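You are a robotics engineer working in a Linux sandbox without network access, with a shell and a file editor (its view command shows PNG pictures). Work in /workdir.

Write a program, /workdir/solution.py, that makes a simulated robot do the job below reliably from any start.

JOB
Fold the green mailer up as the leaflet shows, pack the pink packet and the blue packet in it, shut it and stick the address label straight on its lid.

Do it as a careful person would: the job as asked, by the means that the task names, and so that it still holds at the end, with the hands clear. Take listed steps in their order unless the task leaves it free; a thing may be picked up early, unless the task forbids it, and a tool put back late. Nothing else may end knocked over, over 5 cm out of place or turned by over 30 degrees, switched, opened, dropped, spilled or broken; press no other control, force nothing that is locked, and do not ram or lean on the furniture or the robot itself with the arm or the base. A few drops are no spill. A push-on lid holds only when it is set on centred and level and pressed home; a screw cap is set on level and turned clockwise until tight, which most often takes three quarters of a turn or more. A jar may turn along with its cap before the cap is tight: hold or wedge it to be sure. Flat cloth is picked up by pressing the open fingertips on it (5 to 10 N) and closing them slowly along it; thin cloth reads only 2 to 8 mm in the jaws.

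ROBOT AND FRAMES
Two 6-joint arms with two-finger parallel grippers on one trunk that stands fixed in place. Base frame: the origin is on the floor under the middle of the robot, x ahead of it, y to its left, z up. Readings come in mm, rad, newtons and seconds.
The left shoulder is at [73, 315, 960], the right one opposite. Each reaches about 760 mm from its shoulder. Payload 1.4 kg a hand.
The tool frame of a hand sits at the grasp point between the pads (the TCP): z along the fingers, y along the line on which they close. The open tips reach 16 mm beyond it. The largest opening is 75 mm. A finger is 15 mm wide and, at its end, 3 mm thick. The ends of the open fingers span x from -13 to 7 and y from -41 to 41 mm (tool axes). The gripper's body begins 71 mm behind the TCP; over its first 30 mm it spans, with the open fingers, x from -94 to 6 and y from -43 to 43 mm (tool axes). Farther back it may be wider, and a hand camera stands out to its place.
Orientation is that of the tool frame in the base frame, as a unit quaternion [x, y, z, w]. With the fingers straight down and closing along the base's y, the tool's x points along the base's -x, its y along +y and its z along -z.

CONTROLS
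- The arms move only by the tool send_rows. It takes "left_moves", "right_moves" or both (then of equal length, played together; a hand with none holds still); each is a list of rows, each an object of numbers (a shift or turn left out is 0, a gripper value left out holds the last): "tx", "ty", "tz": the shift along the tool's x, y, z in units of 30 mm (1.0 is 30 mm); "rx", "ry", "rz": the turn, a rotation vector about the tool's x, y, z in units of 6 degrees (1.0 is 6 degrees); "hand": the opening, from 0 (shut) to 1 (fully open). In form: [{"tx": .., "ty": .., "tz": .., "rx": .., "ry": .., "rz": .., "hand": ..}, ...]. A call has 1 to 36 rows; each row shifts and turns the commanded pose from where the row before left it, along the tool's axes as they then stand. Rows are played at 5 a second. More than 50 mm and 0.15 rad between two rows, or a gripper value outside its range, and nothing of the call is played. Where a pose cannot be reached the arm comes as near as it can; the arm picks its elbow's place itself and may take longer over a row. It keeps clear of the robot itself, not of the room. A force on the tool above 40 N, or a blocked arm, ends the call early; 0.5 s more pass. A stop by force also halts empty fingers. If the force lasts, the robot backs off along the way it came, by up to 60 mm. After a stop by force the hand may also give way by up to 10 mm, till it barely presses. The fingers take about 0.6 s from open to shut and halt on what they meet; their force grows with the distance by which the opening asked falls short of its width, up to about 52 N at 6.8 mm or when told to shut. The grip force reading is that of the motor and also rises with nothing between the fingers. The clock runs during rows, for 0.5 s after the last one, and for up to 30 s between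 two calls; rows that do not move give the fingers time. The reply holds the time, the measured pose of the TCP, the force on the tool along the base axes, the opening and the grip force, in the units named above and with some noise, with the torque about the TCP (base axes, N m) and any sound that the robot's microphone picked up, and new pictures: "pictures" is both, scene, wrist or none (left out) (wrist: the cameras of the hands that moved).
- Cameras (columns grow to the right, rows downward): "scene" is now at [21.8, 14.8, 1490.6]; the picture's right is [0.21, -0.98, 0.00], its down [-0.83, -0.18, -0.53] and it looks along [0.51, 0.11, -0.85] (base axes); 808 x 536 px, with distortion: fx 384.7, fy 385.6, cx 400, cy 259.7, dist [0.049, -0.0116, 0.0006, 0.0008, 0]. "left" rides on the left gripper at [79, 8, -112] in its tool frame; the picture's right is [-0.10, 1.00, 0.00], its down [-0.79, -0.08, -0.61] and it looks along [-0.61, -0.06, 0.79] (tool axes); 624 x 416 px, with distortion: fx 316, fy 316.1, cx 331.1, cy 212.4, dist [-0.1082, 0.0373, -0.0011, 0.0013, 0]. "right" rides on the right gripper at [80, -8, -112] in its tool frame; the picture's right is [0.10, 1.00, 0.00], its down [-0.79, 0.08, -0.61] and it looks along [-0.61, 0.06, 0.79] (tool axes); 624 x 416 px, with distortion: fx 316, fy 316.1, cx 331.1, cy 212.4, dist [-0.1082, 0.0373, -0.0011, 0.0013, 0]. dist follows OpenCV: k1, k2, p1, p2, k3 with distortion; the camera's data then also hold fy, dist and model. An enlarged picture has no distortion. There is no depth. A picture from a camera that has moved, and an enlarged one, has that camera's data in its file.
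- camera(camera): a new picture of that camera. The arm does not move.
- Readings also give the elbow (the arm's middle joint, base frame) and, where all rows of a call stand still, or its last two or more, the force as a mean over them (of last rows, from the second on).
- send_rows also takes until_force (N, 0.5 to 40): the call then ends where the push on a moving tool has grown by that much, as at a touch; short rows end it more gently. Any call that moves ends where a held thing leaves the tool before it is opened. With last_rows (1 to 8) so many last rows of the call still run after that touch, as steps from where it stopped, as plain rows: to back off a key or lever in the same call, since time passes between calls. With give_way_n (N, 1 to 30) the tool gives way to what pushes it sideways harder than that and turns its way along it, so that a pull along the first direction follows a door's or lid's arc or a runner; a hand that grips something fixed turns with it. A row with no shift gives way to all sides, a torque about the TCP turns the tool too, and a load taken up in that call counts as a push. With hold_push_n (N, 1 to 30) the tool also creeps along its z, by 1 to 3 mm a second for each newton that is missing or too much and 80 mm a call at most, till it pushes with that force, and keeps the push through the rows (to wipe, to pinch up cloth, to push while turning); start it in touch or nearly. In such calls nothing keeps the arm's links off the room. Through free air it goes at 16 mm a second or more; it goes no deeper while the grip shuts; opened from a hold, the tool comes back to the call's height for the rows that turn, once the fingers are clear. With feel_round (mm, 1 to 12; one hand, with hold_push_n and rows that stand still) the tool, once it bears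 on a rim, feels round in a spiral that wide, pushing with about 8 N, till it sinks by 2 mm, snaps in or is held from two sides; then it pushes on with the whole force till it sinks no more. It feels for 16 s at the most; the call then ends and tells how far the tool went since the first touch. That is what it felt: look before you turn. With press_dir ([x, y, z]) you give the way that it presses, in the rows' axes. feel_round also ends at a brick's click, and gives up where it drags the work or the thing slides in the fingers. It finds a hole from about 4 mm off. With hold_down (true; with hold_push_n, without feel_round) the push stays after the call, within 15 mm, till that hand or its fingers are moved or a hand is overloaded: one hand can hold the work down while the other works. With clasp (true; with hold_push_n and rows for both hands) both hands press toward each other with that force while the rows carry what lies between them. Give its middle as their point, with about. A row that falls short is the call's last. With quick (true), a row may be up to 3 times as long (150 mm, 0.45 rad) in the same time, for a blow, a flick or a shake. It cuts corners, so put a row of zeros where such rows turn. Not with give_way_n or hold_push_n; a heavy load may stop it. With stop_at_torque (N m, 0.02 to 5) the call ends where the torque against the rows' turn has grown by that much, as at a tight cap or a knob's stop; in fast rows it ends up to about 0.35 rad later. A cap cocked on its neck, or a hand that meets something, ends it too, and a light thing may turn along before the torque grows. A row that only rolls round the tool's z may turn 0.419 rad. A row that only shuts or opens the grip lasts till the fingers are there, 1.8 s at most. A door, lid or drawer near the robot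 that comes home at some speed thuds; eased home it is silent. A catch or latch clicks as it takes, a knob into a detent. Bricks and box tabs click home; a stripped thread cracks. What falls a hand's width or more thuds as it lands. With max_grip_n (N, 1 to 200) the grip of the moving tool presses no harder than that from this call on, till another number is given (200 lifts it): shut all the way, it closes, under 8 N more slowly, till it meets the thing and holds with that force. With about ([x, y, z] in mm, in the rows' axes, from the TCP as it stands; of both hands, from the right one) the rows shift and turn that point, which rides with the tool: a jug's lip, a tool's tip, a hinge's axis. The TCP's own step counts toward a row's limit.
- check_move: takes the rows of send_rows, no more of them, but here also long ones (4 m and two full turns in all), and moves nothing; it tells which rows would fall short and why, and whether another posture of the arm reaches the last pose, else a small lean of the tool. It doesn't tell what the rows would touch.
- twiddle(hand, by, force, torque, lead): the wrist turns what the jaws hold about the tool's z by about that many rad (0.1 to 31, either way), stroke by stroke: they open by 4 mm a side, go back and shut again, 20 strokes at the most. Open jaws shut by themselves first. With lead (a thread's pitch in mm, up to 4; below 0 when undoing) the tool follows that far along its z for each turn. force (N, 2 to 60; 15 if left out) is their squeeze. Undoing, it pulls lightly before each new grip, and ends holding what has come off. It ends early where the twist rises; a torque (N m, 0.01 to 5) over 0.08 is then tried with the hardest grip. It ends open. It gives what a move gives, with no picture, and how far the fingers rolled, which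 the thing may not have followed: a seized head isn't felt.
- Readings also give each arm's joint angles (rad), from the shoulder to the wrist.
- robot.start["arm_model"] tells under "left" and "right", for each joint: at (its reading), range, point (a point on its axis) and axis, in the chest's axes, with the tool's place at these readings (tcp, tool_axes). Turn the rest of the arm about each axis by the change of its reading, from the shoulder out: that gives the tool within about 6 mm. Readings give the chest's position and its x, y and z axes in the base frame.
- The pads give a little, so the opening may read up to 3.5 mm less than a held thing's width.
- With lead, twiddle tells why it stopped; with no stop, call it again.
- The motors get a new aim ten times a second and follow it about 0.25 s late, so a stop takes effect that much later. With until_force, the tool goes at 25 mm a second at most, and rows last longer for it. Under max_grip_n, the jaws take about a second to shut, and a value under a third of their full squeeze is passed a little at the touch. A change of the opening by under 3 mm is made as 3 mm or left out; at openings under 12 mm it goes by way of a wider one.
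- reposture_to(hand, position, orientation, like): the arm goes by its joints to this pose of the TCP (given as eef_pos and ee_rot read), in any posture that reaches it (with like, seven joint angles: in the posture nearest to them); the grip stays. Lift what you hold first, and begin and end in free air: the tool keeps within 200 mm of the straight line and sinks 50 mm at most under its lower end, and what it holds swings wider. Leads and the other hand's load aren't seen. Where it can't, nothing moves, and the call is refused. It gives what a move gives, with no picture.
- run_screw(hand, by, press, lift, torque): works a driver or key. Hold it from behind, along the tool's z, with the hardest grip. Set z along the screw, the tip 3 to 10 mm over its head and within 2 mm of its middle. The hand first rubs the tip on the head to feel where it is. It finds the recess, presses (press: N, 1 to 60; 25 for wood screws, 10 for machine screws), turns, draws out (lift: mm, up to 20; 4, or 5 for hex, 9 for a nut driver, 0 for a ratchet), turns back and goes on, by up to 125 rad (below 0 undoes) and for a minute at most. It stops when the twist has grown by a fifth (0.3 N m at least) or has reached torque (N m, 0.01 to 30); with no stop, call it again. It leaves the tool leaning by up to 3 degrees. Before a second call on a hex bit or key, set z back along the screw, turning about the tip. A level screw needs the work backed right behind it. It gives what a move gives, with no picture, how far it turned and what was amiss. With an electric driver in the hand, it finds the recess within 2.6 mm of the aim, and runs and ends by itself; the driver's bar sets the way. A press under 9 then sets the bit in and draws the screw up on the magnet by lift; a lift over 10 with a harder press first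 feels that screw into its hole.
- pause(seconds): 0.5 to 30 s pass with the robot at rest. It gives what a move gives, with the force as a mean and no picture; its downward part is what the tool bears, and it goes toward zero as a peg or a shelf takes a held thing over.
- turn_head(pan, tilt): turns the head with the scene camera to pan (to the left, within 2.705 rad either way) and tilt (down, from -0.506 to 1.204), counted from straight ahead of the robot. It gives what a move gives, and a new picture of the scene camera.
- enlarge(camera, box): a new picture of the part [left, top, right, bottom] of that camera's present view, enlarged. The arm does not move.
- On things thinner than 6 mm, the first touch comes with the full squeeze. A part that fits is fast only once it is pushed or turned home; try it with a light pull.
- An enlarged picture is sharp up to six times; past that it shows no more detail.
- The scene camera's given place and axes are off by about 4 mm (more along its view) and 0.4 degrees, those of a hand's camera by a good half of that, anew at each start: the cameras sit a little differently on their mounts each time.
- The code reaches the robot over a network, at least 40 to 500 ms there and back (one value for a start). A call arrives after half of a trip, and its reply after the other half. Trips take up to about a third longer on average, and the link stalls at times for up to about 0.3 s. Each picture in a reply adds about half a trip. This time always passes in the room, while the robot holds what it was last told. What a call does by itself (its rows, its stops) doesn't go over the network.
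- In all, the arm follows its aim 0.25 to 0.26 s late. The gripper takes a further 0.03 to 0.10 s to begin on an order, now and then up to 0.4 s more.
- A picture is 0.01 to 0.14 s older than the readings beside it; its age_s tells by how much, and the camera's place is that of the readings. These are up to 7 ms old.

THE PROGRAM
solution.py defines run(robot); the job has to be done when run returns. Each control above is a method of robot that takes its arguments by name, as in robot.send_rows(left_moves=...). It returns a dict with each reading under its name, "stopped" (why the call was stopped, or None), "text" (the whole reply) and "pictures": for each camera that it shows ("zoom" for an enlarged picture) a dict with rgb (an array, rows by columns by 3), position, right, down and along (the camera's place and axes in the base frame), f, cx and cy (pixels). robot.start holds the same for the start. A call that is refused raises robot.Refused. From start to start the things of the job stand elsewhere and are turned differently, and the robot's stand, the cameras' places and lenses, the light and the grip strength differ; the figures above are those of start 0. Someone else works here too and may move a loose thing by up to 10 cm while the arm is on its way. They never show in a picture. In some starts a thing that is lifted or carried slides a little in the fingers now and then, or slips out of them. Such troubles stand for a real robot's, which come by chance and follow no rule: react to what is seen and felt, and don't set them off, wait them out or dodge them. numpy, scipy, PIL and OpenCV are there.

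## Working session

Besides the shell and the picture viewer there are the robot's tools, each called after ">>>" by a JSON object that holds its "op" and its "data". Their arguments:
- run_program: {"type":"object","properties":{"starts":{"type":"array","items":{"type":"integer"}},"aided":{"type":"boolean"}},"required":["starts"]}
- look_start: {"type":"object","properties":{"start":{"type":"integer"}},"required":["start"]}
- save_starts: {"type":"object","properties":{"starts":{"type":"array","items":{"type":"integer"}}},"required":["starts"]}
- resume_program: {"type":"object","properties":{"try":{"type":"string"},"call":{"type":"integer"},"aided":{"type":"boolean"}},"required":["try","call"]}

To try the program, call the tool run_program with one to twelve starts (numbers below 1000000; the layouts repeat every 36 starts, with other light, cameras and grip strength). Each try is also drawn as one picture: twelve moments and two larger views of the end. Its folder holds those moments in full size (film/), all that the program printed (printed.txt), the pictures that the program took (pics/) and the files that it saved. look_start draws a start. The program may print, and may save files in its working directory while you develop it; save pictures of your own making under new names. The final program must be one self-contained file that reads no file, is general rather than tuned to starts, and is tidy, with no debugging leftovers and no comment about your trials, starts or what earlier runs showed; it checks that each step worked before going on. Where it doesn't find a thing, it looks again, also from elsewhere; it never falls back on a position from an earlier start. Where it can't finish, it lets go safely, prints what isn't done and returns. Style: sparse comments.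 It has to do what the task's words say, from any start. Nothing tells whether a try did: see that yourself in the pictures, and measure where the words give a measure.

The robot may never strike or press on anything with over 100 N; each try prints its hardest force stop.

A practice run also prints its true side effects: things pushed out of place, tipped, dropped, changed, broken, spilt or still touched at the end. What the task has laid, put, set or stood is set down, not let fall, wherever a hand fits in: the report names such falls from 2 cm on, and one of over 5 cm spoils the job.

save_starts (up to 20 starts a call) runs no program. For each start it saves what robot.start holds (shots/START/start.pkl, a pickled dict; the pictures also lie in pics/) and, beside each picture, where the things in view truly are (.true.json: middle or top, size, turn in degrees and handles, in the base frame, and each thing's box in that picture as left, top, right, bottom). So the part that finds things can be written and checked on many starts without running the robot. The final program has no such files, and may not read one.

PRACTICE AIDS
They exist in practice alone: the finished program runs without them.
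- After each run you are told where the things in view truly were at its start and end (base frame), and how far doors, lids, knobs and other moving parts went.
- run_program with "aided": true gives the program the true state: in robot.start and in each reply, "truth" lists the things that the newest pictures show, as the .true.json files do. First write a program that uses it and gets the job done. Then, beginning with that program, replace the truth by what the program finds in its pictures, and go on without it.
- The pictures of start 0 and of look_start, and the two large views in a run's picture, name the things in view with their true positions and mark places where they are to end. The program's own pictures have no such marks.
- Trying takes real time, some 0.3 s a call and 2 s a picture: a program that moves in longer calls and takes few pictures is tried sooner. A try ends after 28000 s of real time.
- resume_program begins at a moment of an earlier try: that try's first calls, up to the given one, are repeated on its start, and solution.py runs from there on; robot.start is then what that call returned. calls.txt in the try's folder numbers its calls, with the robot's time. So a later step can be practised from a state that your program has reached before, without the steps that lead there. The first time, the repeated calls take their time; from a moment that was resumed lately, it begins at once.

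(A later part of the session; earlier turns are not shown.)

```bash
cd /workdir && cat src/blank.py src/shape.py src/mover.py src/main.py src/dev3.py
```

```text
def mirrored(points):
    return [(-u, v) for u, v in points][::-1]


def symmetric(points):
    return points + mirrored(points)


def blank_panels():
    """Panels by name: parent, a point on the crease, the direction away from it, and the outline."""
    ear = [(85.4, 62.7), (136, 62.7), (139.5, 65.6), (139.5, 104.3), (115.3, 118), (85.4, 120.5)]
    panels = {
        "base": (None, (0, 0), (0, 0), symmetric([(88.5, -59), (88.5, 59)])),
        "front": ("base", (0, -59), (0, -1),
                  symmetric([(5.2, -113.1), (9.1, -117), (10.5, -122.2), (85.4, -122.2), (85.4, -59)])),
        "back": ("base", (0, 59), (0, 1), symmetric([(85.4, 59), (85.4, 122)])),
        "lid": ("back", (0, 122), (0, 1), symmetric([(77.3, 122), (77.3, 236.4)])),
        "tuck": ("lid", (0, 236.4), (0, 1),
                 symmetric([(72, 236.4), (72, 271.5), (70.2, 279.8), (65.8, 286.9), (59, 291.8), (50.5, 293.4)])),
    }
    right = {
        "front ear": ("front", 85.4, [(u, -v) for u, v in ear][::-1]),
        "back ear": ("back", 85.4, ear),
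        "wing": ("lid", 77.3, [(77.3, 124), (93.7, 130.8), (104, 138.4), (117, 152.8), (130.7, 173.5),
                               (130.7, 211.6), (77.3, 229.6)]),
        "outer": ("base", 88.5, [(88.5, -60.1), (151.3, -60.1), (151.3, 60.1), (88.5, 60.1)]),
        "top": ("outer", 151.3, [(151.3, -56.1), (158, -56.1), (158, 56.1), (151.3, 56.1)]),
        "inner": ("top", 158, [(158, -56), (219.1, -53), (219.1, 53), (158, 56)]),
    }
    for s in (1, -1):
        for name, (parent, u, outline) in right.items():
            parent = (parent, s) if parent in right else parent
            panels[name, s] = (parent, (s * u, 0), (s, 0), outline if s > 0 else mirrored(outline))
    return panels


PANELS = blank_panels()
CARD = 3.0


@lru_cache(4096)
def creased(name, angle):
    _, point, away, _ = PANELS[name]
    return nudge(np.array([0, 0, 0, away[1], -away[0], 0]) * math.radians(angle), np.array([*point, CARD / 2]))


def panel_pose(name, angles):
    """A panel's move from its place in the flat blank, for crease angles in degrees."""
    parent = PANELS[name][0]
    return panel_pose(parent, angles) @ creased(name, angles.get(name, 0.0)) if parent else np.eye(4)


def folded(angles):
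    return {name: panel_pose(name, angles) for name in PANELS}


def crease_line(name, angles):
    """A point on a crease, and the axis about which it folds."""
    _, point, away, _ = PANELS[name]
    T = panel_pose(name, angles)
    return apply(T, [*point, CARD / 2]), T[:3, :3] @ [away[1], -away[0], 0]


@lru_cache(None)
def panel_size(name):
    """A panel's length along its crease, and its width from there."""
    _, point, away, outline = PANELS[name]
    out = (np.array(outline) - point) @ away
    return np.ptp(np.array(outline)[out < 0.1] @ away[::-1]), out.max()


def crease_moment(name, angle, rest):
    """The moment (N mm) that holds a crease at this angle."""
    spring = max(12.0, 0.44 * abs(angle) + 5, 0.8 * abs(rest) + 9)
    ears = np.interp(angle, [135, 143], [0, 250]) if name in ("front", "back") else 0
    return ears + 1.35 * panel_size(name)[0] * min(1.0, max(-1.0 if rest < 10 else -0.2, (angle - rest) / spring))


def sprung_back(angle):
    return math.copysign(max(0.0, 0.56 * abs(angle) - 5), angle)
def block(x, y, z):
    return np.array([[a, b, c] for a in x for b in y for c in z], float)


def strung(p, q, pitch):
    return np.linspace(p, q, int(np.linalg.norm(np.subtract(q, p)) / pitch) + 2)


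def thinned(points, pitch):
    return points[np.sort(np.unique((points / pitch).round(), axis=0, return_index=True)[1])]


class Shape:
    """Convex solids, known by their faces and by points along their edges."""

    def __init__(self, *solids, pitch=22.0):
        self.solids = solids
        hulls = [ConvexHull(corners) for corners in solids]
        faces = [np.unique(hull.equations.round(4), axis=0) for hull in hulls]
        self.faces = np.concatenate(faces)
        self.ends = np.cumsum([0] + [len(f) for f in faces])
        edges = [strung(*hull.points[[s[i], s[i - 1]]], pitch) for hull in hulls for s in hull.simplices for i in range(3)]
        self.points = np.concatenate([*solids, thinned(np.concatenate(edges), pitch)])

    def distances(self, points):
        """Each solid's distance from the nearest of the points."""
        heights = self.faces[:, :3] @ points.T + self.faces[:, 3:]
        return np.array([heights[a:b].max(0).min() for a, b in zip(self.ends, self.ends[1:])])


FINGER = np.r_[block((-5, 6.5), (0, 2.5), [14.5]), block((-89, 24), (0, 30), [-50]), block((-89, 10), (0, 30), [-70])]
HAND_BODY = [block((-94, 8), (-43, 43), (-101, -71)), block((-76, -12), (-32, 32), (-200, -100)),
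             block((62, 102), (-26, 26), (-135, -100)), block((-10, 70), (-8, 8), (-140, -125))]
TRUNK = [block((-100, 160), (-470, 470), (855, 900)), block((-100, 115), (-95, 95), (500, 1500))]
DEPTH = 620
WALLS = [block((8, 400), (-2000, 400), (-700, 1500)), block((-1500, 400), (8, 400), (-700, 1500))]
PACKET = block((-41, 41), (-25, 25), (-9, 9))
LABEL = block((-50, 50), (-46, 46), (-0.5, 0))
SOLIDS = {"pink": PACKET, "blue": PACKET, "label": LABEL, "feeder": block((-60, 60), (-15, 96), (-110, 0))}


@lru_cache(None)
def hand_shape(opening):
    finger = FINGER + [0, opening / 2, 0]
    return Shape(finger, finger * [1, -1, 1], *HAND_BODY)


def panel_points(outline, pitch=7.0):
    outline = np.array(outline, np.float32)
    (u0, v0), (u1, v1) = outline.min(0), outline.max(0)
    inner = [(u, v) for u in np.arange(u0, u1, 3 * pitch) for v in np.arange(v0, v1, 3 * pitch)
             if cv2.pointPolygonTest(outline, (float(u), float(v)), False) > 0]
    rim = np.concatenate([strung(p, q, pitch)[1:] for p, q in zip(outline, np.roll(outline, 1, 0))])
    points = np.r_[rim, np.reshape(inner, (-1, 2))]
    return np.c_[points, np.full(len(points), CARD / 2)]


PANEL_POINTS = {name: panel_points(panel[3]) for name, panel in PANELS.items()}


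@lru_cache(256)
def card_points(angles, without=()):
    return np.concatenate([apply(T, PANEL_POINTS[name]) for name, T in folded(dict(angles)).items() if name not in without])
class Mover(Body):
    """Moves the hands among the things on the table."""

    def __init__(self, robot):
        super().__init__(robot)
        self.place, self.angles, self.table, self.room = np.eye(4), dict.fromkeys(PANELS, 0.0), None, None
        self.loose, self.others = {}, []

    def furnish(self, *without):
        loose = [apply(T, SOLIDS[name]) for name, T in self.loose.items() if name not in ("label", *without)]
        self.room = Shape(*TRUNK, *(apply(self.table, wall) for wall in WALLS), *loose, *self.others, pitch=2000)

    def on_table(self, points):
        """How far the points lie behind the table's front edge."""
        return apply(inverse(self.table), points)[..., 0] + DEPTH

    def hand(self, side):
        return self.right if side > 0 else self.left

    def stage(self, hands, angles=None, place=None):
        return Stage(hands, self.place if place is None else place, {**self.angles, **(angles or {})})

    def best(self, make, ranges, others=(), ways=((),)):
        """The room that the best of the ways leaves, and that way (a tuple of first arguments for make) with its settings."""
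        found = []
        for way in ways:
            settings, least = choose(partial(make, *way), self.room, ranges, others)
            found.append((least, [*way, *settings]))
            if least > 6:
                break
        return max(found, key=lambda f: f[0])

    def approved(self, what, make, least, settings):
        self.planned(what, make, settings)
        if least < -4:
            raise NoRoom(f"there is no room to {what}")
        return settings

    def plan(self, what, make, *choices, **more):
        return self.approved(what, make, *self.best(make, *choices, **more))

    def resting(self, arm):
        wall = 300 - apply(inverse(self.table), [290, 300, TABLE])[1]
        return Touch(posed(attitude(-15 * arm.side, 20), [290, min(420 * arm.side, wall - 105), 1040]))

    def rest(self, *arms):
        for arm in arms or self.arms:
            if gap(arm.goal, self.resting(arm).pose)[0] > 15:
                self.travel(arm, self.resting(arm))

    def route(self, arm, touch, wanted):
        """Joint positions by which the arm gets to the pose, as clear of everything as may be."""
        other = self.hand(arm.side)
        opening = max(touch.opening, arm.grip * WIDEST)

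        def spare(q):
            hands = {arm: Touch(arm.true_pose(q), opening), other: Touch(other.goal, other.grip * WIDEST)}
            return np.array([m for name, m in margins(self.stage(hands), self.room).items() if "joints" not in name])

        ends = [arm.goal, touch.pose]
        poses = [shifted(T, d) for T in ends for k in (50, 120, 200) for d in (k * UP, -k * T[:3, 2], k * unit([-0.3, arm.side, 1]))]
        poses += [shifted(blend(*ends, 0.5), [x, y * arm.side, z]) for x, y, z in ((0, 0, 120), (0, 120, 80), (-80, 60, 160))]
        nodes = [arm.aim, arm.solve(touch.pose)] + [q for q in map(arm.solve, poses + [self.resting(arm).pose]) if arm.slack(q) > 0.03]
        needed = np.minimum(wanted, np.minimum(spare(nodes[0]), spare(nodes[1])) - 2)
        cost = np.linalg.norm((np.array(nodes)[:, None] - nodes) * [2, 2, 2, 1, 1, 1], axis=2) + 0.05
        tried = set()
        while True:
            before, way = dijkstra(cost, indices=0, return_predecessors=True)[1], [1]
            while way[0]:
                way.insert(0, before[way[0]])
            new = [leg for leg in zip(way, way[1:]) if leg not in tried]
            if not new:
                self.noted("route", arm, sum(cost[leg] for leg in zip(way, way[1:])), way)
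                return [nodes[i] for i in way]
            for i, j in new:
                along = np.linspace(nodes[i], nodes[j], int(cost[i, j] / 0.09) + 3)
                cost[i, j] = cost[j, i] = cost[i, j] + max(0, max((needed - spare(q)).max() for q in along))
                tried |= {(i, j), (j, i)}

    def travel(self, arm, touch, clearance=15.0):
        way = self.route(arm, touch, clearance)
        path = [q for start, end in zip(way, way[1:]) for q in self.sweep(arm, end, start)]
        grips = np.where(np.arange(len(path)) < len(path) // 2, arm.grip, touch.opening / WIDEST)
        if not self.play({arm: arm.check(path)}, {arm: grips}, {arm: np.zeros((len(path), 6))}):
            raise Failed(f"the {arm.name} arm was stopped on its way")

    def glide(self, *steps, step=15.0, rows=1, **options):
        """Take the hands through these touches in straight lines, with their forces and openings."""
        arms = list(steps[0])
        paths, grips, leads = ({arm: [] for arm in arms} for _ in range(3))
        last = {arm: (arm.goal, arm.grip, arm.lead) for arm in arms}
        for hands in steps:
            sizes = [gap(last[arm][0], hands[arm].pose) for arm in arms]
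            jaws = max(abs(t.opening - last[arm][1] * WIDEST) * t.force.any() for arm, t in hands.items())
            n = max(rows, *(math.ceil(max(d / step, a / 0.1, jaws / 6)) for d, a in sizes))
            for arm in arms:
                touch, (T, grip, lead) = hands[arm], last[arm]
                last[arm] = touch.pose, touch.opening / WIDEST, arm.lean(arm.solve(touch.pose), touch.force, touch.at)
                for s in np.arange(1, n + 1) / n:
                    paths[arm] += arm.check([arm.solve(blend(T, touch.pose, s))])
                    grips[arm].append(min(1.0, max(0.0, grip + s * (last[arm][1] - grip))))
                    leads[arm].append(lead + s * (last[arm][2] - lead))
        if not self.play(paths, grips, leads, **options):
            raise Failed("a hand was stopped")

    def guide(self, steps, limit=5.0, give=5.0, tolerance=4.0):
        """Take the hands through these touches, pressing harder or less as they lag or run ahead."""
        slip = {arm: np.zeros(3) for arm in steps[0]}
        extra = {arm: np.zeros(3) for arm in steps[0]}
        for hands in steps:
            last = hands is steps[-1]
            for attempt in range(6 if last else 3):
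                self.glide({arm: t._replace(pose=shifted(t.pose, slip[arm] @ t.axes), force=t.force + extra[arm] @ t.axes)
                            for arm, t in hands.items()}, rows=1 if attempt else 2)
                lags = []
                for arm, t in hands.items():
                    miss, free = t.axes @ (apply(t.pose, t.at) - apply(arm.pose, t.at)), t.axes[:t.free]
                    lag = miss[:t.free] + slip[arm][:t.free]
                    slip[arm][t.free:] = np.clip(-miss[t.free:], -give, give)
                    more = 0.8 * np.linalg.solve(free @ arm.give(t.at) @ free.T + np.eye(t.free), lag) + 0.04 * lag
                    extra[arm][:t.free] = np.clip(extra[arm][:t.free] + more, -limit, limit)
                    lags.append(np.linalg.norm(lag))
                    self.trace(arm, t, miss, extra[arm])
                if max(lags) < (2.0 if last else tolerance):
                    break
            if max(lags) > 15:
                raise Failed("the card does not follow the hand")

    def approach(self, arm, touch, away):
        """Bring the hand to the touch from that far away, without its force."""
        self.travel(arm, backed(touch, away))
        self.glide({arm: backed(touch, 4 * unit(away) if touch.force.any() else NONE)})
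        self.settle(arm, tries=2)

    def press(self, hands):
        (arm, touch), = hands.items()
        self.approach(arm, touch, 45 * UP)
        self.glide({arm: touch}, rows=4)

    def leave(self, arm, away, opening=None):
        touch = Touch(arm.goal, arm.grip * WIDEST)
        steps = [touch, touch] if arm.lead.any() else []
        if opening is not None:
            touch = touch._replace(opening=opening)
            steps += [touch] * 3
        self.glide(*[{arm: t} for t in steps + [backed(touch, away)]], step=20)

    def withdraw(self, *arms):
        """Let go, draw the fingers out and go to rest, as far as each of these can be done."""
        busy = [arm for arm in arms if gap(arm.goal, self.resting(arm).pose)[0] > 15]
        for arm in busy:
            with suppress(Failed, self.robot.Refused):
                self.resync(arm)
                gripped = arm.opening > arm.grip * WIDEST + 1 or arm.pose[2, 2] > -0.5
                self.leave(arm, -45 * arm.pose[:3, 2], min(WIDEST, arm.opening + 22 * gripped))
        for arm in busy:
            with suppress(Failed, self.robot.Refused):
                self.rest(arm)
SIDES = {1: "right", -1: "left"}


class Worker(Labeller):
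    def remaining(self):
        """The steps still to be done, each with its name and the creases that it works on."""
        angles = self.angles
        if not self.sightings:
            yield "find the things", self.calibrate, []
        if len(self.contacts) < 2:
            yield "lay the blank out", self.lay_out, []
        if angles["front"] < 5:
            yield "lift the front wall", self.lift_front, ["front"]
        for wall, action in (("front", self.raise_front), ("back", self.raise_back)):
            if angles[wall] < 70:
                yield f"raise the {wall} wall", action, [wall, (wall + " ear", 1), (wall + " ear", -1)]
        for side in (-1, 1):
            for wall in ("back", "front"):
                if angles[wall + " ear", side] < 65 and angles["outer", side] < 15:
                    yield f"fold the {SIDES[side]} {wall} ear", partial(self.fold_ear, wall, side), [(wall + " ear", side)]
        for side in (1, -1):
            if angles["outer", side] < 12:
                yield f"bend the {SIDES[side]} side up", partial(self.rock, side), [("outer", side)]
            if not self.locked(side):
                yield f"lock the {SIDES[side]} side", partial(self.roll_side, side), [(part, side) for part in ("outer", "top", "inner")]
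        for colour in PACKETS:
            if colour not in self.packed:
                yield f"pack the {colour} packet", partial(self.pack, colour), []
        if angles["lid"] < 85:
            for side in (1, -1):
                if angles["wing", side] < 40:
                    yield f"crease the {SIDES[side]} wing", partial(self.crease, ("wing", side), side), [("wing", side)]
            if angles["tuck"] < 40:
                yield "crease the tuck flap", partial(self.crease, "tuck", -1), ["tuck"]
            for side in (1, -1):
                if angles["wing", side] < 80 or (side < 0 and angles["lid"] < 3):
                    yield f"fold the {SIDES[side]} wing in", partial(self.flatten_wing, side), ["lid", ("wing", side)]
            yield "shut the lid", self.shut_lid, ["lid"]
        if not self.label_laid:
            yield "stick the label on", self.stick_label, []
        if not self.label_rubbed:
            yield "rub the label down", self.rub_label, []

    def work(self):
        tries = Counter()
        while step := next(self.remaining(), None):
            name, action, creases = step
            tries[name] += 1
            if tries[name] > 5:
                raise Failed(f"five tries to {name} have failed")
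            self.noted("step", name)
            try:
                action()
                self.rest()
            except (Failed, self.robot.Refused) as failure:
                print(f"Could not {name}: {failure}.")
                self.noted("failed", failure)
                self.withdraw(*self.arms)
            self.look(*[crease for crease in creases if self.angles[crease] != 90])


def run(robot):
    worker = Worker(robot)
    try:
        worker.work()
    except (Failed, robot.Refused) as failure:
        worker.withdraw(*worker.arms)
        print(f"Stopped, as {failure}. Not done: {', '.join(name for name, _, _ in worker.remaining())}.")
import os, pickle, sys, io, zlib, time, glob, traceback
np.set_printoptions(precision=1, suppress=True, linewidth=190)
LOG=None; DRY=False; T0=time.time(); NSNAP=[0]; TRUTH={}
def log(*a):
    global LOG
    LOG = LOG or open('log.txt', 'w'); _print(*a, file=LOG, flush=True)
_print=print
NAMES={'front wall':'front','back wall':'back','lid':'lid','tuck flap':'tuck'}
for _w,_s in(('right',1),('left',-1)):
    for _a,_b in(('front ear',)*2,('back ear',)*2,('lid wing','wing'),('outer wall','outer'),('wall top','top'),('inner wall','inner')): NAMES[f'{_w} {_a}']=(_b,_s)
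def short(k): return k if isinstance(k,str) else 'LR'[k[1]>0]+''.join(w[0] for w in k[0].split())
def true_angles(): return {v:TRUTH['green mailer '+k]['now'] for k,v in NAMES.items() if 'green mailer '+k in TRUTH}
def where(n):
    t=TRUTH.get(n); return f"{[round(c) for c in t['centre']]} {t['yaw']:.0f}"+(f" tilt {t['tilt']}" if t.get('tilt') else '') if t else '-'
def mine(T): return f"{[round(c) for c in T[:3,3]]} {heading(T):.0f}"
def told(est=None):
    o=[]
    for k,v in sorted(true_angles().items(),key=lambda kv:short(kv[0])):
        off=est is not None and abs(est[k]-v)>3.5
        if off or abs(v)>1.5 and abs(v-90)>3: o.append('%s=%.0f'%(short(k),v)+('(%.0f)'%est[k] if off else ''))
    return ' '.join(o)
def save(tag,rgb,pts=()):
    im=np.nan_to_num(rgb)[:,:,::-1].astype(np.uint8).copy()
    for p in pts: cv2.circle(im,tuple(int(round(k)) for k in p),1,(0,0,255))
    cv2.imwrite(f's{NSNAP[0]:03d}_{tag}.jpg',im); NSNAP[0]+=1; return 's%03d'%(NSNAP[0]-1)
def snap(b,tag,cam='scene'):
    if cam=='scene':
        x,y=b.wide.project(apply(b.place,[0,20,50])); r=b.robot.enlarge(camera=cam,box=[int(x-150),int(y-110),int(x+150),int(y+90)]); cam='zoom'
    else: r=b.robot.camera(camera=cam)
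    log('*',save(tag,r['pictures'][cam]['rgb']),tag,where('green mailer'),told(),'open',[a.opening for a in b.arms]); return r
def trace(b,arm,t,miss,extra): log('    ',arm.name[0],'miss',miss,'F',t.axes@t.force,'extra',extra[:t.free],'read',-t.axes@arm.force)
def worst(make,settings,room):
    w={}
    for i,st in enumerate(make(*settings)):
        for k,v in margins(st,room).items():
            if v<float(os.environ.get("SHOW",6)) and v<w.get(k,(99,))[0]: w[k]=(round(v),i)
    return w
def planned(b,what,make,s):
    w=worst(make,s,b.room); log('  plan',what,np.array(s).round().astype(int).tolist(),w); b.drawn(what,make(*s))
    for a in b.arms:
        m,i=w.get(a.name+' joints',(9,0))
        if m<0: log('    joints',a.name,np.round(a.solve(make(*s)[i].hands[a].pose),2).tolist())
class Until(BaseException): pass
def noted(b,what,*a):
    if what=='route':
        if a[1]>12: log('  route',a[0].name,'%.0f'%a[1],[int(i) for i in a[2]])
    elif what in('find','hover'):
        n,v,T,sc=a; k=n.split()[0]; log(' ',what,save(what,v.rgb,v.project(apply(T,Shape(SOLIDS[k],pitch=8).points))),n,mine(T),'%.2f'%sc,'true',where('address label' if k=='label' else k+' packet'))
    elif what in('look','glance'):
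        v,F=a; log(' ',what,save(what,v.rgb,v.project(contour(v.eye,F.place,F.angles)[0])),F.agreed,F.missed,mine(F.place),'true',where('green mailer'),told(F.angles))
    elif what=='sighting':
        v,F=a; d=gap(F.place,b.place); log('     sight',save(what,v.rgb,v.project(contour(v.eye,F.place,F.angles)[0])),F.agreed,F.missed,'%.1f %.1f'%(d[0],np.degrees(d[1])))
    elif what=='adjusted': r=a[0][len(b.errors):].reshape(-1,6); log('  adjusted max %.1f'%np.abs(b.errors).max(),'rms',np.sqrt((r**2).mean(1)))
    elif what=='course': log('  course',[(round(c),[bearings(p).round().astype(int).tolist() for p in ps]) for c,ps in sorted(a[0],key=lambda f:f[0])][:1])
    elif what=='failed': log('FAILED',a[0]); b.snap('failed')
    elif what=='step':
        b.nstep=getattr(b,'nstep',-1)+1; checkpoint(b,a[0])
        if UNTIL and UNTIL in a[0]: raise Until
    else: log(' ',what,*[np.round(x) if not isinstance(x,str) else x for x in a])
Mover.snap=snap; Mover.trace=trace; Mover.planned=planned; Mover.noted=noted; Mover.drawn=lambda *a:None
_take=Body.take
def take(self,reply):
    odd=[l for l in reply['text'].split('\n') if not l.startswith(('t:','left_','right_','chest','head pan','taken','stops so far')) and not('joints allow' in l and '[0.0, 0.0]' not in l and '[0.0, -0.0]' not in l) and 'times;' not in l]
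    if odd and reply.get('t'): log('!!',reply.get('t'),' | '.join(odd)[:300])
    return _take(self,reply)
Body.take=take
class Counted:
    def __init__(self,robot,n=0): self._r,self._n=robot,n; self.start,self.Refused=robot.start,robot.Refused
    def __getattr__(self,name):
        f=getattr(self._r,name)
        def call(**k):
            if os.path.exists('/workdir/tmp/STOP') or time.time()-T0>LIMIT: raise Until
            self._n+=1; r=f(**k)
            if r.get('pictures') and r.get('truth'): TRUTH.clear(); TRUTH.update({t['name']:t for t in r['truth']})
            return r
        return call
class _P(pickle.Pickler):
    def persistent_id(self,o):
        if isinstance(o,Counted): return 'robot'
        if isinstance(o,type) and globals().get(o.__name__) is o and o.__module__ in(Body.__module__,Touch.__module__): return o.__name__
def checkpoint(b,name):
    f=io.BytesIO(); keep=b.reply,b.wide.rgb; b.reply={k:v for k,v in b.reply.items() if k!='pictures'}; b.seen=None; b.wide.rgb=np.zeros(b.wide.rgb.shape,bool)
    _P(f).dump(b); b.reply,b.wide.rgb=keep
    pickle.dump((b.robot._n,zlib.compress(f.getvalue())),open(f'ck_{b.nstep}.pkl','wb'))
    log('==',b.nstep,name,'| call',b.robot._n,'t',b.reply.get('t'),'real %.0f cpu %.0f'%(time.time()-T0,time.process_time()))
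def restore(robot,path):
    n,blob=pickle.load(open(path,'rb')); robot=Counted(robot,n)
    class U(pickle.Unpickler):
        def persistent_load(self,k): return robot if k=='robot' else globals()[k]
    b=U(io.BytesIO(zlib.decompress(blob))).load(); b.nstep-=1; return b
def fix(b): pass
def run(robot):
    globals()['print']=lambda *a:None
    try:
        if RESUME:
            S=os.getcwd().split('start')[1]; r,k=RESUME.get(S) or RESUME['']; b=restore(robot,glob.glob(f'/workdir/runs/{r:03d}_start{S}/ck_{k}.pkl')[0]); fix(b)
        else: b=Worker(Counted(robot))
        b.work(); log('DONE t',b.reply.get('t'),'real %.0f cpu %.0f'%(time.time()-T0,time.process_time())); b.snap('done'); log(*[n+' '+where(n) for n in('address label','pink packet','blue packet')])
    except Until: log('UNTIL')
    except Failed as e: log('GAVE UP',e)
    except Exception: log('CRASH',traceback.format_exc()[-1500:])
    if not DRY: robot.turn_head(pan=2.5,tilt=0)
```

```bash
cd /workdir && cat src/arrange.py src/fold.py
```

```text
HOLDS = np.array([(u, v, CARD + 1) for u, v in symmetric([(112, -88), (155, 0), (112, 88), (102, 188)]) + [(0, -95), (0, 262)]])
MIDDLE = np.array([0.0, 55.0, 0.0])
FRONT = [(-88, -59, 0), (88, -59, 0)]
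SPOT = [(0, -1, 70), (0, -150, 150), (0, -45, 45)]


def gripping(u, v, direction, camera=1):
    """Fingers flat on both faces of the unfolded blank, their tips at (u, v)."""
    return aimed([u, v, CARD / 2], [cos(direction), sin(direction), 0], [camera * sin(direction), -camera * cos(direction), 0])


def lying(x, y, yaw):
    return posed(turn(UP, yaw), [x, y, TABLE], MIDDLE)


def bearings(place):
    return np.r_[apply(place, MIDDLE)[:2], heading(place)]


def between(one, two, share):
    change = bearings(two) - bearings(one)
    return lying(*bearings(one) + share * np.r_[change[:2], (change[2] + 180) % 360 - 180])


def fingertip(arm, point, yaw=0.0, pitch=0.0, roll=0.0):
    """Shut fingers on a point, with the wrist right above it as far as the arm reaches."""
    out = point - arm.shoulder
    R = attitude(math.degrees(math.atan2(out[1], out[0])), pitch + np.interp(math.hypot(*out[:2]), [430, 650], [10, 50]), roll)
    return Touch(posed(R @ turn(UP, yaw), point), near=25)


class Arranger(Packer):
    """Brings the mailer to where there is room to work on it."""

    def spot(self, beyond, y, yaw):
        """A place that far beyond the nearest one at which the mailer faces the robot and lies well on the table."""
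        place = frame(turn(UP, yaw - 90), [365, y, TABLE])
        return shifted(place, [beyond + max(0, 18 - self.on_table(apply(place, FRONT)).min()), 0, 0])

    def course(self, goal, leeway):
        """Places by which the flat blank gets past the fixed things to about the goal."""
        self.furnish(*PACKETS)
        room, points, found = self.room, thinned(self.card(np.eye(4)), 12), []
        self.furnish()
        start, end = bearings(self.place), bearings(goal)
        for swing in np.array([0, -360]) + (end[2] - start[2]) % 360:
            legs = math.ceil(max(abs(swing) / 38, np.linalg.norm(end[:2] - start[:2]) / 130, 1))
            line = np.linspace(start, [*end[:2], start[2] + swing], legs + 1)

            def misfit(x):
                stops = line + np.r_[NONE, x].reshape(-1, 3)
                along = [lying(*p + share * (q - p)) for p, q in zip(stops, stops[1:]) for share in (0.3, 0.65, 1)]
                lack = [np.r_[24 - room.distances(apply(place, points)), 95 - self.on_table(apply(place, MIDDLE))] for place in along]
                lack.append(18 - self.on_table(apply(along[-1], FRONT)))
                return np.r_[np.maximum(np.concatenate(lack), 0), x * np.r_[[0.04, 0.04, 1] * (legs - 1), np.array([1.5, 0.7, 3]) / leeway]]

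            if abs(swing) < 250:
                fit = least_squares(misfit, np.zeros(3 * legs), x_scale=30, max_nfev=25, ftol=0.01)
                found.append((fit.cost + 20 * legs, [lying(*stop) for stop in line[1:] + fit.x.reshape(-1, 3)]))
        self.noted("course", found)
        return min(found, key=lambda f: f[0])[1]

    def clear_way(self, places):
        """Set aside the packets that lie where the blank will pass or where the hands will work."""
        swept = [self.card(between(p, q, share)) for p, q in zip([self.place, *places], places) for share in (0, 0.25, 0.5, 0.75, 1)]
        work = apply(places[-1], Chart((-225, -60), (226, 240), 15, 0).points.reshape(-1, 3))
        taken, corner = thinned(np.concatenate([*swept, work]), 10), inverse(self.table)
        for colour in sorted(PACKETS, key=lambda name: -self.loose[name][1, 3]):
            self.furnish(colour)
            room = self.room
            self.furnish()

            def free(pose):
                return (np.abs(apply(inverse(pose), taken)[:, :2]) - [41, 25]).max(1).min()

            def fitness(pose):
                edge = apply(pose, Shape(PACKET).points)
                near = min(room.distances(edge).min() - 10, self.on_table(edge).min(), pose[0, 3] - 255, 28)
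                return min(free(pose), 60) + 3 * near - 0.05 * gap(pose, self.loose[colour])[0]

            if free(self.loose[colour]) < 12:
                grid = Chart((-570, -200), (-280, -60), 18, 9).points.reshape(-1, 3)
                aside = max((self.table @ frame(None, point) for point in grid), key=fitness)
                if free(aside) > free(self.loose[colour]) + 15:
                    self.carry(colour, lambda yaw: [aside @ frame(turn(UP, yaw), height * UP) for height in (26, -2)], [(0, -20, 20)])

    def drag(self, goal):
        """Slide the flat blank under two fingertips; the one that goes the farther presses the harder."""
        places = [between(self.place, goal, share) for share in np.linspace(0, 1, 11)]
        tracks = np.array([apply(place, HOLDS) for place in places]).transpose(1, 0, 2)
        speeds = np.gradient(tracks, axis=1) + 1e-3

        def hands(k, one, two, *leans):
            out = {}
            for arm, i, lean in zip(self.arms, (one, two), (leans[:3], leans[3:])):
                push = np.clip(16 * np.linalg.norm(speeds[i]) / np.linalg.norm(speeds[[one, two]], axis=(1, 2)).max(), 6, 13)
                out[arm] = fingertip(arm, tracks[i, k], *lean)._replace(force=push * (0.5 * unit(speeds[i, k]) - UP))
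            return out

        def awkwardness(pair):
            reach = [np.linalg.norm((tracks[i] - arm.shoulder)[:, :2], axis=1) for i, arm in zip(pair, self.arms)]
            return np.abs(np.subtract(reach, 350)).max(1).sum() + 2 * max(0, 290 - tracks[pair, :, 0].min())

        usable = [i for i, track in enumerate(tracks) if self.on_table(track).min() > 15 and (HOLDS[i, 1] >= 0 or self.angles["front"] < 4)]
        pairs = sorted(((i, j) for i in usable for j in usable if np.linalg.norm(HOLDS[i] - HOLDS[j]) > 230), key=awkwardness)
        settings = self.plan("slide the blank", lambda *s: [self.stage(hands(k, *s), place=places[k]) for k in (0, 5, 10)],
                             [(0, -90, 90), (0, -20, 25), (0, -20, 20)] * 2, ways=pairs[:3])
        steps = [hands(k, *settings) for k in range(len(places))]

        def still(touches, height, pressing=0):
            return {arm: backed(t, height * UP, force=t.force * UP * pressing) for arm, t in touches.items()}

        for arm, touch in still(steps[0], 30).items():
            self.travel(arm, touch)
        self.glide(still(steps[0], 0), still(steps[0], 0, 0.5), still(steps[0], 0, 1), *steps,
                   still(steps[-1], 0, 1), still(steps[-1], 0, 0.5), still(steps[-1], 0), still(steps[-1], 50))
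        self.place = between(self.place, goal, 0.85)
        self.rest()
        self.look()

    def arrange(self, goal, leeway=10):
        for _ in range(12):
            places = self.course(goal, leeway)
            self.clear_way(places)
            distance, angle = gap(self.place, places[-1])
            if distance < 12 and angle < 0.09:
                return
            try:
                self.drag(places[0])
            except NoRoom:
                self.drag(between(self.place, places[0], 0.45))
        raise Failed("the blank does not slide into place")

    def lay_out(self):
        """Turn the blank to face the robot and touch it with each hand, which tells how far the fingertips stand from their camera."""
        self.arrange(self.spot(5, 0, 5))
        for arm in self.arms:
            touch = fingertip(arm, apply(self.place, [-60 * arm.side, 0, CARD]))._replace(force=-6 * UP)
            self.press({arm: touch})
            self.contacts.append((arm, arm.loaded))
            self.leave(arm, 40 * UP)
            self.rest(arm)
        self.adjust()

    def front_grip(self, place, angles, u, slant, side=1):
        pose = place @ panel_pose("front", {**self.angles, **angles}) @ gripping(side * u, -82, 90 + side * slant, side)
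        return Touch(pose, at=apply(inverse(pose) @ place, [side * u, -59, 0]), on=("front", ("front ear", side)))

    def grasp(self, arm, touch, away, opening=40):
        self.approach(arm, backed(touch, NONE, opening=opening), away)
        self.hold(arm, 1, 0, max_grip_n=200)
        if not 1.0 < arm.opening < 5.0:
            raise Failed(f"the {arm.name} hand did not get hold of the card")

    def slid(self, goal, side, *grip):
        places = [between(self.place, goal, share) for share in (0, 0.5, 1)]
        return [self.stage({self.hand(side): self.front_grip(place, {}, *grip, side)}, place=place) for place in places]

    def slide(self, goal, side, *grip):
        arm, (first, *later) = self.hand(side), self.slid(goal, side, *grip)
        self.grasp(arm, first.hands[arm], 60 * UP, 30)
        self.glide(*[stage.hands for stage in later])
        self.settle(arm)
        self.place = goal

    def bring(self, goal):
        """Move the mailer: flat under the fingertips, later by its front wall."""
        if self.angles["front"] < 60:
            return self.arrange(goal, 1)
        side, *grip = self.plan("move the box", partial(self.slid, goal), [(0, -40, 40), (0, -25, 40)], ways=[(1,), (-1,)])
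        self.slide(goal, side, *grip)
        self.leave(self.hand(side), 65 * UP, 24)
        self.rest()
        self.look()

    def prepare(self, what, make, ranges, others=(), ways=((),)):
        """Plan a step, after moving the mailer if there is more room for the step elsewhere."""
        def elsewhere(*settings):
            self.place = self.spot(*settings[-3:])
            stages, self.place = make(*settings[:-3]), here
            return stages

        here, (least, settings) = self.place, self.best(make, ranges, others, ways)
        if least < 1:
            better, moved = self.best(elsewhere, ranges + SPOT, [(*settings[-len(ranges):], 0, here[1, 3], heading(here) + 90)], ways)
            self.noted("elsewhere", what, least, better, moved[-3:])
            if better > max(least + 3, -4):
                self.bring(self.spot(*moved[-3:]))
                least, settings = self.best(make, ranges, [moved[-3 - len(ranges):-3]], ways)
        return self.approved(what, make, least, settings)
def rested(place, angles):
    return shifted(place, UP * (TABLE + CARD / 2 - apply(place, card_points(tuple(angles.items())))[:, 2].min()))


PIN = [(20, -10, 45), (35, 15, 55), (0, -40, 30), (90, -20, 130)]
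# The three crease angles of a side wall; the hand's lean and opening; its push on the card and toward the box.
ROLL = [(40, 0, 0, 55, 0, 0.8, 0), (58, 2, 1, 55, 0, 1.3, 0), (76, 3, 2, 55, 0, 1.5, 0), (90, 6, 5, 55, 0, 2.2, 0),
        (91, 8, 7, 55, 70, 2.3, 0), (92, 18, 15, 50, 70, 3.2, 0), (89, 30, 25, 45, 70, 3.4, -0.5), (85, 42, 35, 40, 70, 3.6, -0.3),
        (83, 54, 45, 34, 68, 3.8, 0), (83, 63, 55, 26, 60, 4.0, 1), (84, 70, 65, 18, 50, 4.0, 2.5), (86, 76, 72, 10, 38, 4.0, 3.5)]


class Folder(Arranger):
    def nudging(self, angles, panel, along, depth, R, opening=0.0, finger=0, free=1, moments=None):
        """A fingertip on a panel's outer face, `depth` in from its edge, holding its crease at that angle."""
        angles = {**self.angles, **angles}
        _, crease, away, _ = PANELS[panel]
        T = panel_pose(panel, angles)
        out, normal = T[:3, :2] @ away, T[:3, 2]
        edge = apply(T, [*(crease + np.multiply(away, panel_size(panel)[1]) + along * np.abs(away[::-1])), 0])
        flanks = np.concatenate([(FINGER[4:8] * [1, s, 1] - TIP) @ R.T for s in ([finger] if finger else [1, -1])])
        ride = np.clip(np.arctan2(flanks @ normal, flanks @ out).max(), 0, 1.2) if R[:, 2] @ out < 0 else 0
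        corner = 5.5 * abs(R[:, 0] @ normal) + (1.2 if finger else 2.5) * abs(R[:, 1] @ normal)
        tip = edge - depth * (math.cos(ride) * out + math.sin(ride) * normal) - corner * normal
        contact = edge if ride else tip
        moments = {panel: crease_moment(panel, angles[panel], self.angles[panel]), **(moments or {})}
        levers = np.array([cross(axis, contact - point) for point, axis in (crease_line(name, angles) for name in moments)])
        force = np.linalg.solve(levers.T @ levers + 60 * np.eye(3), levers.T @ list(moments.values()))
        at, turned = TIP + [0, finger * (opening / 2 + 1.2), 0], self.place[:3, :3]
        axes = np.array([normal, out, cross(normal, out)]) @ turned.T
        return Touch(self.place @ posed(R, tip, at), opening, turned @ force, at, (), axes, free, depth + 10)

    def pinning(self, side, u, right, back, spin):
        pose = self.place @ posed(leaning(right, back, spin, side), [side * u, 0, CARD + 2])
        return {self.hand(side): Touch(pose, force=-20 * UP, near=25)}

    def lift_front(self):
        """With one fingertip pressed on the base and the other against the front wall's edge, tip the hand till the crease gives."""
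        def spanning(tilt, finger, v, height, push, side, u, lean):
            at = TIP + [0, side * finger * 36.5, 0]
            pose = self.place @ posed(turn([-1, 0, 0], tilt) @ leaning(lean, 0, 90, side), [side * u, v, height + 5 * abs(sin(lean))], at)
            return {self.hand(side): Touch(pose, 72, -push * UP, at, ("base", "front"))}

        way = self.prepare("lift the front wall", lambda *s: [self.stage(spanning(tilt, -1, -46, 3, 24, *s)) for tilt in (-6, 32)],
                           [(45, 28, 65), (0, -10, 30)], ways=[(1,), (-1,)])
        arm = self.hand(way[0])
        self.approach(arm, spanning(-6, 1, -131, 4, 0, *way)[arm], 40 * UP)
        self.glide(spanning(-6, 1, -130, 0, 0.5, *way), spanning(-6, 1, -118, 0.5, 0, *way), step=2)
        self.settle(arm, tries=1)
        self.snap("nudged", arm.name)
        level = spanning(-2.5, -1, -45, 3, 24, *way)[arm]
        self.glide({arm: backed(level, NONE)}, {arm: level._replace(at=0.83 * level.at + 0.17 * TIP)}, rows=4)
        self.hold(arm, 3, 0, max_grip_n=14)
        self.snap("shut", arm.name)
        if arm.opening < 55:
            raise Failed("the finger missed the front wall's edge")
        self.glide(*[{arm: spanning(tilt, -1, -45, 3, 24, *way)[arm]._replace(opening=0)} for tilt in range(2, 33, 3)])
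        self.snap("tipped", arm.name)
        self.hold(arm, 2, 1)
        self.glide(spanning(24, -1, -45, 6, 0, *way), spanning(10, -1, -52, 55, 0, *way), rows=3, max_grip_n=200)
        self.angles["front"] = 10

    def raise_front(self):
        left, right = self.arms

        def pushed(angle, u, lean, back, *pin):
            touch = self.nudging({"front": angle}, "front", u, np.interp(angle, [4, 11, 35, 60], [1, 8, 8, 15]), leaning(lean, back, 90), 28, 1)
            held = Touch(self.place @ posed(leaning(*pin, -1), [-18, 32, CARD + 2]), force=-20 * UP, near=25)
            return self.stage({right: touch, left: held}, {"front": angle})

        rest = self.angles["front"]
        settings = self.prepare("raise the front wall", lambda *s: [pushed(a, *s) for a in (rest, 90, 158)],
                                [(35, 20, 55), (25, 0, 45), (-30, -45, -25)] + PIN[1:])
        first = pushed(rest, *settings).hands
        self.press({left: first[left]})
        self.glance()
        first = pushed(rest, *settings).hands
        self.approach(right, backed(first[right], -10 * self.place[:3, 1]), 45 * UP)
        self.glide({right: first[right]}, step=4)
        self.guide([{right: pushed(a, *settings).hands[right]} for a in (*range(22, 143, 12), 150, 158) if a > rest])
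        self.snap("front", "right")
        self.robot.pause(seconds=18)
        self.angles.update({"front": 93, ("front ear", 1): -22, ("front ear", -1): -22})
        free = backed(pushed(85, *settings).hands[right], NONE)
        self.glide({right: pushed(128, *settings).hands[right]}, {right: free}, {right: backed(free, -45 * free.pose[:3, 2])}, rows=3)
        self.leave(left, 80 * UP)

    def raise_back(self):
        """Break the back crease by lifting the base, take the lid while it hangs in the air, and pull the back wall over by it."""
        left, right = self.arms
        broken = 30.0

        def lifting(angle, u, slant, *pin):
            place, angles = self.place @ tipped([0, 59, CARD / 2], [-1, 0, 0], angle), {"back": angle, "front": min(self.angles["front"], 104 - angle)}
            grip = self.front_grip(place, angles, u, slant)
            force = place[:3, 2] * (crease_moment("back", angle, 0) / 118 + 0.2)
            held = Touch(self.place @ posed(leaning(*pin, -1), [-45, 76, CARD + 2]), force=-14 * UP, near=25)
            return self.stage({right: grip._replace(force=force, axes=place[:3, [2, 1, 0]].T, free=1), left: held}, angles, place)

        def both(place, angles, u, slant, v, skew, loaded=False):
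            angles = {**self.angles, **angles}
            lid = place @ panel_pose("lid", angles) @ gripping(-60, v, -skew)
            crease = apply(inverse(lid) @ place, crease_line("lid", angles)[0] + [u, 0, 0])
            wall = (place @ panel_pose("back", angles))[:3, [2, 1, 0]].T
            bend, unbend = crease_moment("back", angles["back"], broken), crease_moment("lid", angles["lid"], 0)
            pushes = [(bend - unbend) / 63, min(-bend / 118 - 0.5, (bend - unbend) / 63 * cos(angles["back"]))]
            force = np.linalg.lstsq([wall[0], place[:3, 2]], pushes, rcond=None)[0] * loaded
            counter = -force * [1, 1, angles["back"] < 80] - loaded * UP * (angles["back"] >= 80)
            return self.stage({left: Touch(lid, 0, force, crease, ("lid", ("wing", -1)), wall, 1),
                               right: self.front_grip(place, angles, u, slant)._replace(force=counter, axes=place[:3, [1, 0, 2]].T, free=1)},
                              angles, place)

        def taking(tilt, roll, yaw, pull, sag, *grips):
            R = turn(UP, yaw) @ turn([0, 1, 0], roll) @ turn([-1, 0, 0], tilt + 0.8 * roll + broken)
            angles = {**self.angles, "front": 85 - sag, "back": broken}
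            return both(rested(self.place @ posed(R, [0, -59 - pull, 0], [0, -59, 0]), angles), angles, *grips)

        def bending(angle, *grips):
            return both(self.place, {"front": np.interp(angle, [95, 157], [82, 66]), "back": angle, "lid": np.interp(angle, [95, 157], [0, -50])}, *grips, loaded=True)

        def lowering(share, take, *grips):
            angles = {**self.angles, "front": 82, "back": 80}
            angles = {name: angle + share * (angles[name] - angle) for name, angle in take.angles.items()}
            return both(rested(blend(take.place, self.place, share), angles), angles, *grips, loaded=True)

        def stages(*settings):
            take, grips = taking(*settings), settings[5:]
            wide = take.hands[left]._replace(opening=WIDEST)
            eased = both(self.place, {"back": 92, "lid": -22}, *grips)
            out = backed(eased.hands[left], -85 * eased.hands[left].pose[:3, 2], opening=WIDEST)
            return [take._replace(hands={**take.hands, left: t}) for t in (wide, backed(wide, -85 * take.place[:3, 0]))] + [
                lowering(0.35, take, *grips), lowering(0.7, take, *grips), bending(110, *grips), bending(157, *grips), eased._replace(hands={left: out})]

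        settings = self.prepare("raise the back wall", stages, [
            (5, -5, 30), (15, 0, 35), (0, -40, 40), (0, -60, 100), (15, 0, 30), (10, -30, 50), (25, -10, 45), (180, 160, 205), (20, -10, 40)])
        grips = settings[5:]
        pin = self.plan("break the back crease", lambda *s: [lifting(a, *grips[:2], *s) for a in (0, 58)], [(40, 15, 60), (0, -30, 40), (60, -30, 130)])
        flat = lifting(0, *grips[:2], *pin).hands
        self.grasp(right, flat[right], -60 * flat[right].pose[:3, 2])
        self.press({left: flat[left]})
        self.guide([{right: lifting(a, *grips[:2], *pin).hands[right]} for a in (8, 18, 28, 38, 48, 58)], limit=3)
        self.snap("broken")
        self.glide(*[{right: backed(lifting(a, *grips[:2], *pin).hands[right], NONE)} for a in (48, 39, broken)])
        target, rests, eased, take = self.place, self.angles, lifting(broken, *grips[:2], *pin), taking(*settings)
        try:
            self.place, self.angles = eased.place, eased.angles
            self.leave(left, -90 * flat[left].pose[:3, 2])
            self.rest(left)
            self.glide({right: take.hands[right]._replace(force=0.4 * UP)})
            self.settle(right, tries=1)
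            self.place, self.angles = take.place, take.angles
            self.snap("lifted")
            self.grasp(left, take.hands[left], -85 * take.place[:3, 0], WIDEST)
        except Failed:
            self.withdraw(left)
            self.glide({right: backed(flat[right], NONE)}, step=8)
            raise
        finally:
            self.place, self.angles = target, rests
        self.glide(*[lowering(share, take, *grips).hands for share in np.linspace(0.1, 1, 10)])
        self.snap("down")
        self.guide([bending(angle, *grips).hands for angle in (90, 104, 118, 130, 140, 149, 157)])
        self.snap("bent")
        self.robot.pause(seconds=18)
        self.angles.update({"back": 92, "lid": -22, ("back ear", 1): -22, ("back ear", -1): -22})
        rest = both(target, {}, *grips).hands
        self.glide(rest, rows=8)
        self.leave(left, -85 * rest[left].pose[:3, 2], WIDEST)
        self.leave(right, 65 * UP, 30)

    def fold_ear(self, wall, side):
        arm, ear, way = self.hand(side), (wall + " ear", side), 1 if wall == "back" else -1
        start = self.angles[ear]

        def touch(angle, right, back, spin, swing):
            R = turn(UP, -side * way * swing * (1 - angle / 145)) @ leaning(right, back, spin, side)
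            push = self.nudging({ear: angle, wall: upright(angle)}, ear, way * 81, 17, R)
            return push._replace(force=0.85 * push.force - UP * np.interp(angle, [60, 110], [0, 1.2]))

        def upright(angle):
            return np.interp(angle, [0, 60], [self.angles[wall], 90])

        def stages(*settings):
            first, holder = touch(start, *settings[:4]), self.pinning(-side, *settings[4:])
            return [self.stage({arm: backed(first, 30 * first.axes[1] - 10 * first.axes[0]), **holder})] + [
                self.stage({arm: touch(a, *settings[:4]), **holder}, {ear: a, wall: upright(a)}) for a in (start, 40, 90, 145)]

        leans = [(45, 25, 72), (-10, -35, 35), (-40, -100, 130), (0, -30, 30)]
        others = [(*lean, *(liked for liked, _, _ in PIN)) for lean in ((50, 0, -80, 0), (65, 0, 20, 0))]
        lean, pin = np.split(np.array(self.prepare("fold an ear", stages, leans + PIN, others)), 2)
        self.press(self.pinning(-side, *pin))
        self.glance()
        first = touch(start, *lean)
        self.approach(arm, backed(first, -10 * first.axes[0]), 30 * first.axes[1])
        self.guide([{arm: touch(angle, *lean)} for angle in np.linspace(start, 145, 11)[1:]], limit=3)
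        self.robot.pause(seconds=6)
        self.snap("ear", arm.name)
        self.angles[ear] = 82
        last = touch(62, *lean)
        self.glide(*[{arm: touch(angle, *lean)} for angle in (125, 105, 85)], {arm: backed(last, NONE)},
                   {arm: backed(last, -30 * last.pose[:3, 2])})
        self.rest(arm)
        self.leave(self.hand(-side), 70 * UP)

    def rock(self, side):
        """Bend a side flap up by tipping the box onto it."""
        arm = self.hand(side)

        def rocked(angle, u, slant, wall=self.angles["front"]):
            place = self.place @ tipped([side * 88.5, 0, CARD / 2], [0, side, 0], angle)
            grip = self.front_grip(place, {"front": wall}, u, slant, side)
            edge = apply(inverse(grip.pose) @ self.place, [side * 135, -50, 0])
            return self.stage({arm: grip._replace(force=-UP * min(4.5, angle / 4), at=edge)}, {("outer", side): angle}, place)

        settings = self.prepare("tip the box", lambda *s: [rocked(a, *s) for a in (0, 55)], [(0, -45, 45), (-10, -35, 25)])
        level = rocked(0, *settings).hands[arm]
        self.grasp(arm, level, -60 * level.pose[:3, 2], 30)
        self.glide(*[rocked(angle, *settings).hands for angle in (11, 22, 33, 44, 55, 55)])
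        self.snap("rocked")
        self.glide(*[{arm: backed(rocked(angle, *settings).hands[arm], NONE)} for angle in (44, 33, 22, 11, 0)], rocked(0, *settings, 92).hands)
        self.angles["outer", side] = sprung_back(55)
        self.leave(arm, 65 * UP, 30)

    def roll_side(self, side):
        arm = self.hand(side)
        outer, top, inner = (("outer", side), ("top", side), ("inner", side))

        def rolled(wall, strip, fold, lean, opening, push, inward, v, back, *pin):
            angles = {outer: wall, top: strip, inner: fold}
            touch = self.nudging(angles, inner, v, 22, leaning(lean, back, 0, side), opening, side, 1 + (strip > 25))
            touch = touch._replace(force=push * touch.axes[0] - inward * side * self.place[:3, 0])
            return self.stage({arm: touch, **self.pinning(-side, *pin)}, angles)

        course = [(self.angles[outer], 0, 0, 55, 0, 0, 0)] + ROLL
        settings = self.prepare("roll a side wall", lambda *s: [rolled(*course[i], *s) for i in (0, 5, 8, 10, 12)],
                                [(-5, -25, 10), (-20, -45, -5)] + PIN)
        self.press(self.pinning(-side, *settings[2:]))
        self.glance()
        steps = [{arm: rolled(*state, *settings).hands[arm]} for state in course]
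        first = steps[0][arm]
        self.approach(arm, backed(first, -8 * first.axes[0]), 45 * side * self.place[:3, 0])
        self.guide(steps[1:6], limit=1)
        self.snap("up", arm.name)
        self.guide(steps[6:10], limit=3)
        self.snap("over", arm.name)
        self.guide(steps[10:], limit=3)
        self.snap("rolled", arm.name)
        self.lock_side(side, *settings[:2])
        self.angles.update({outer: 90, top: 90, inner: 90, ("front ear", side): 90, ("back ear", side): 90})
        if self.locked(-side):
            self.angles.update(front=90, back=90)
        self.rest(arm)
        self.leave(self.hand(-side), 70 * UP)

    def locked(self, side):
        return self.angles["inner", side] == 90

    def lock_side(self, side, v, back):
        """Squeeze the rolled flap into a double wall, ease its tabs over the floor and press them into their slots."""
        arm = self.hand(side)

        def squeezing(lean, lift):
            return {arm: Touch(self.place @ posed(leaning(lean, back, 0, side), [side * 90, v, 26], TIP - [0, side * 4.5, 0]), 0, lift * UP)}

        def over(u, height, opening=0, push=0):
            return {arm: Touch(self.place @ posed(leaning(0, back, 0, side), [side * u, v, height]), opening, -push * UP)}

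        self.clicks = 0
        self.glide(squeezing(0, -1), rows=6)
        for lean in (16, 22, 28):
            self.glide(squeezing(lean, 4), squeezing(0, -1), rows=5)
            if arm.opening < 11:
                break
        self.snap("squeezed", arm.name)
        if not 6 < arm.opening < 12:
            raise Failed("a side wall does not close")
        self.glide(squeezing(0, 0), over(85, 26, 22), over(85, 78, 22), over(82.5, 78), over(82.5, 72), rows=3)
        self.settle(arm)
        self.glide(over(82.5, 68, 0, 8), over(82.5, 68, 0, 19), rows=4)
        self.glide(over(82.5, 70), over(82.5, 125), rows=3)
        if not self.clicks:
            raise Failed("the tabs of a side wall did not click")
```

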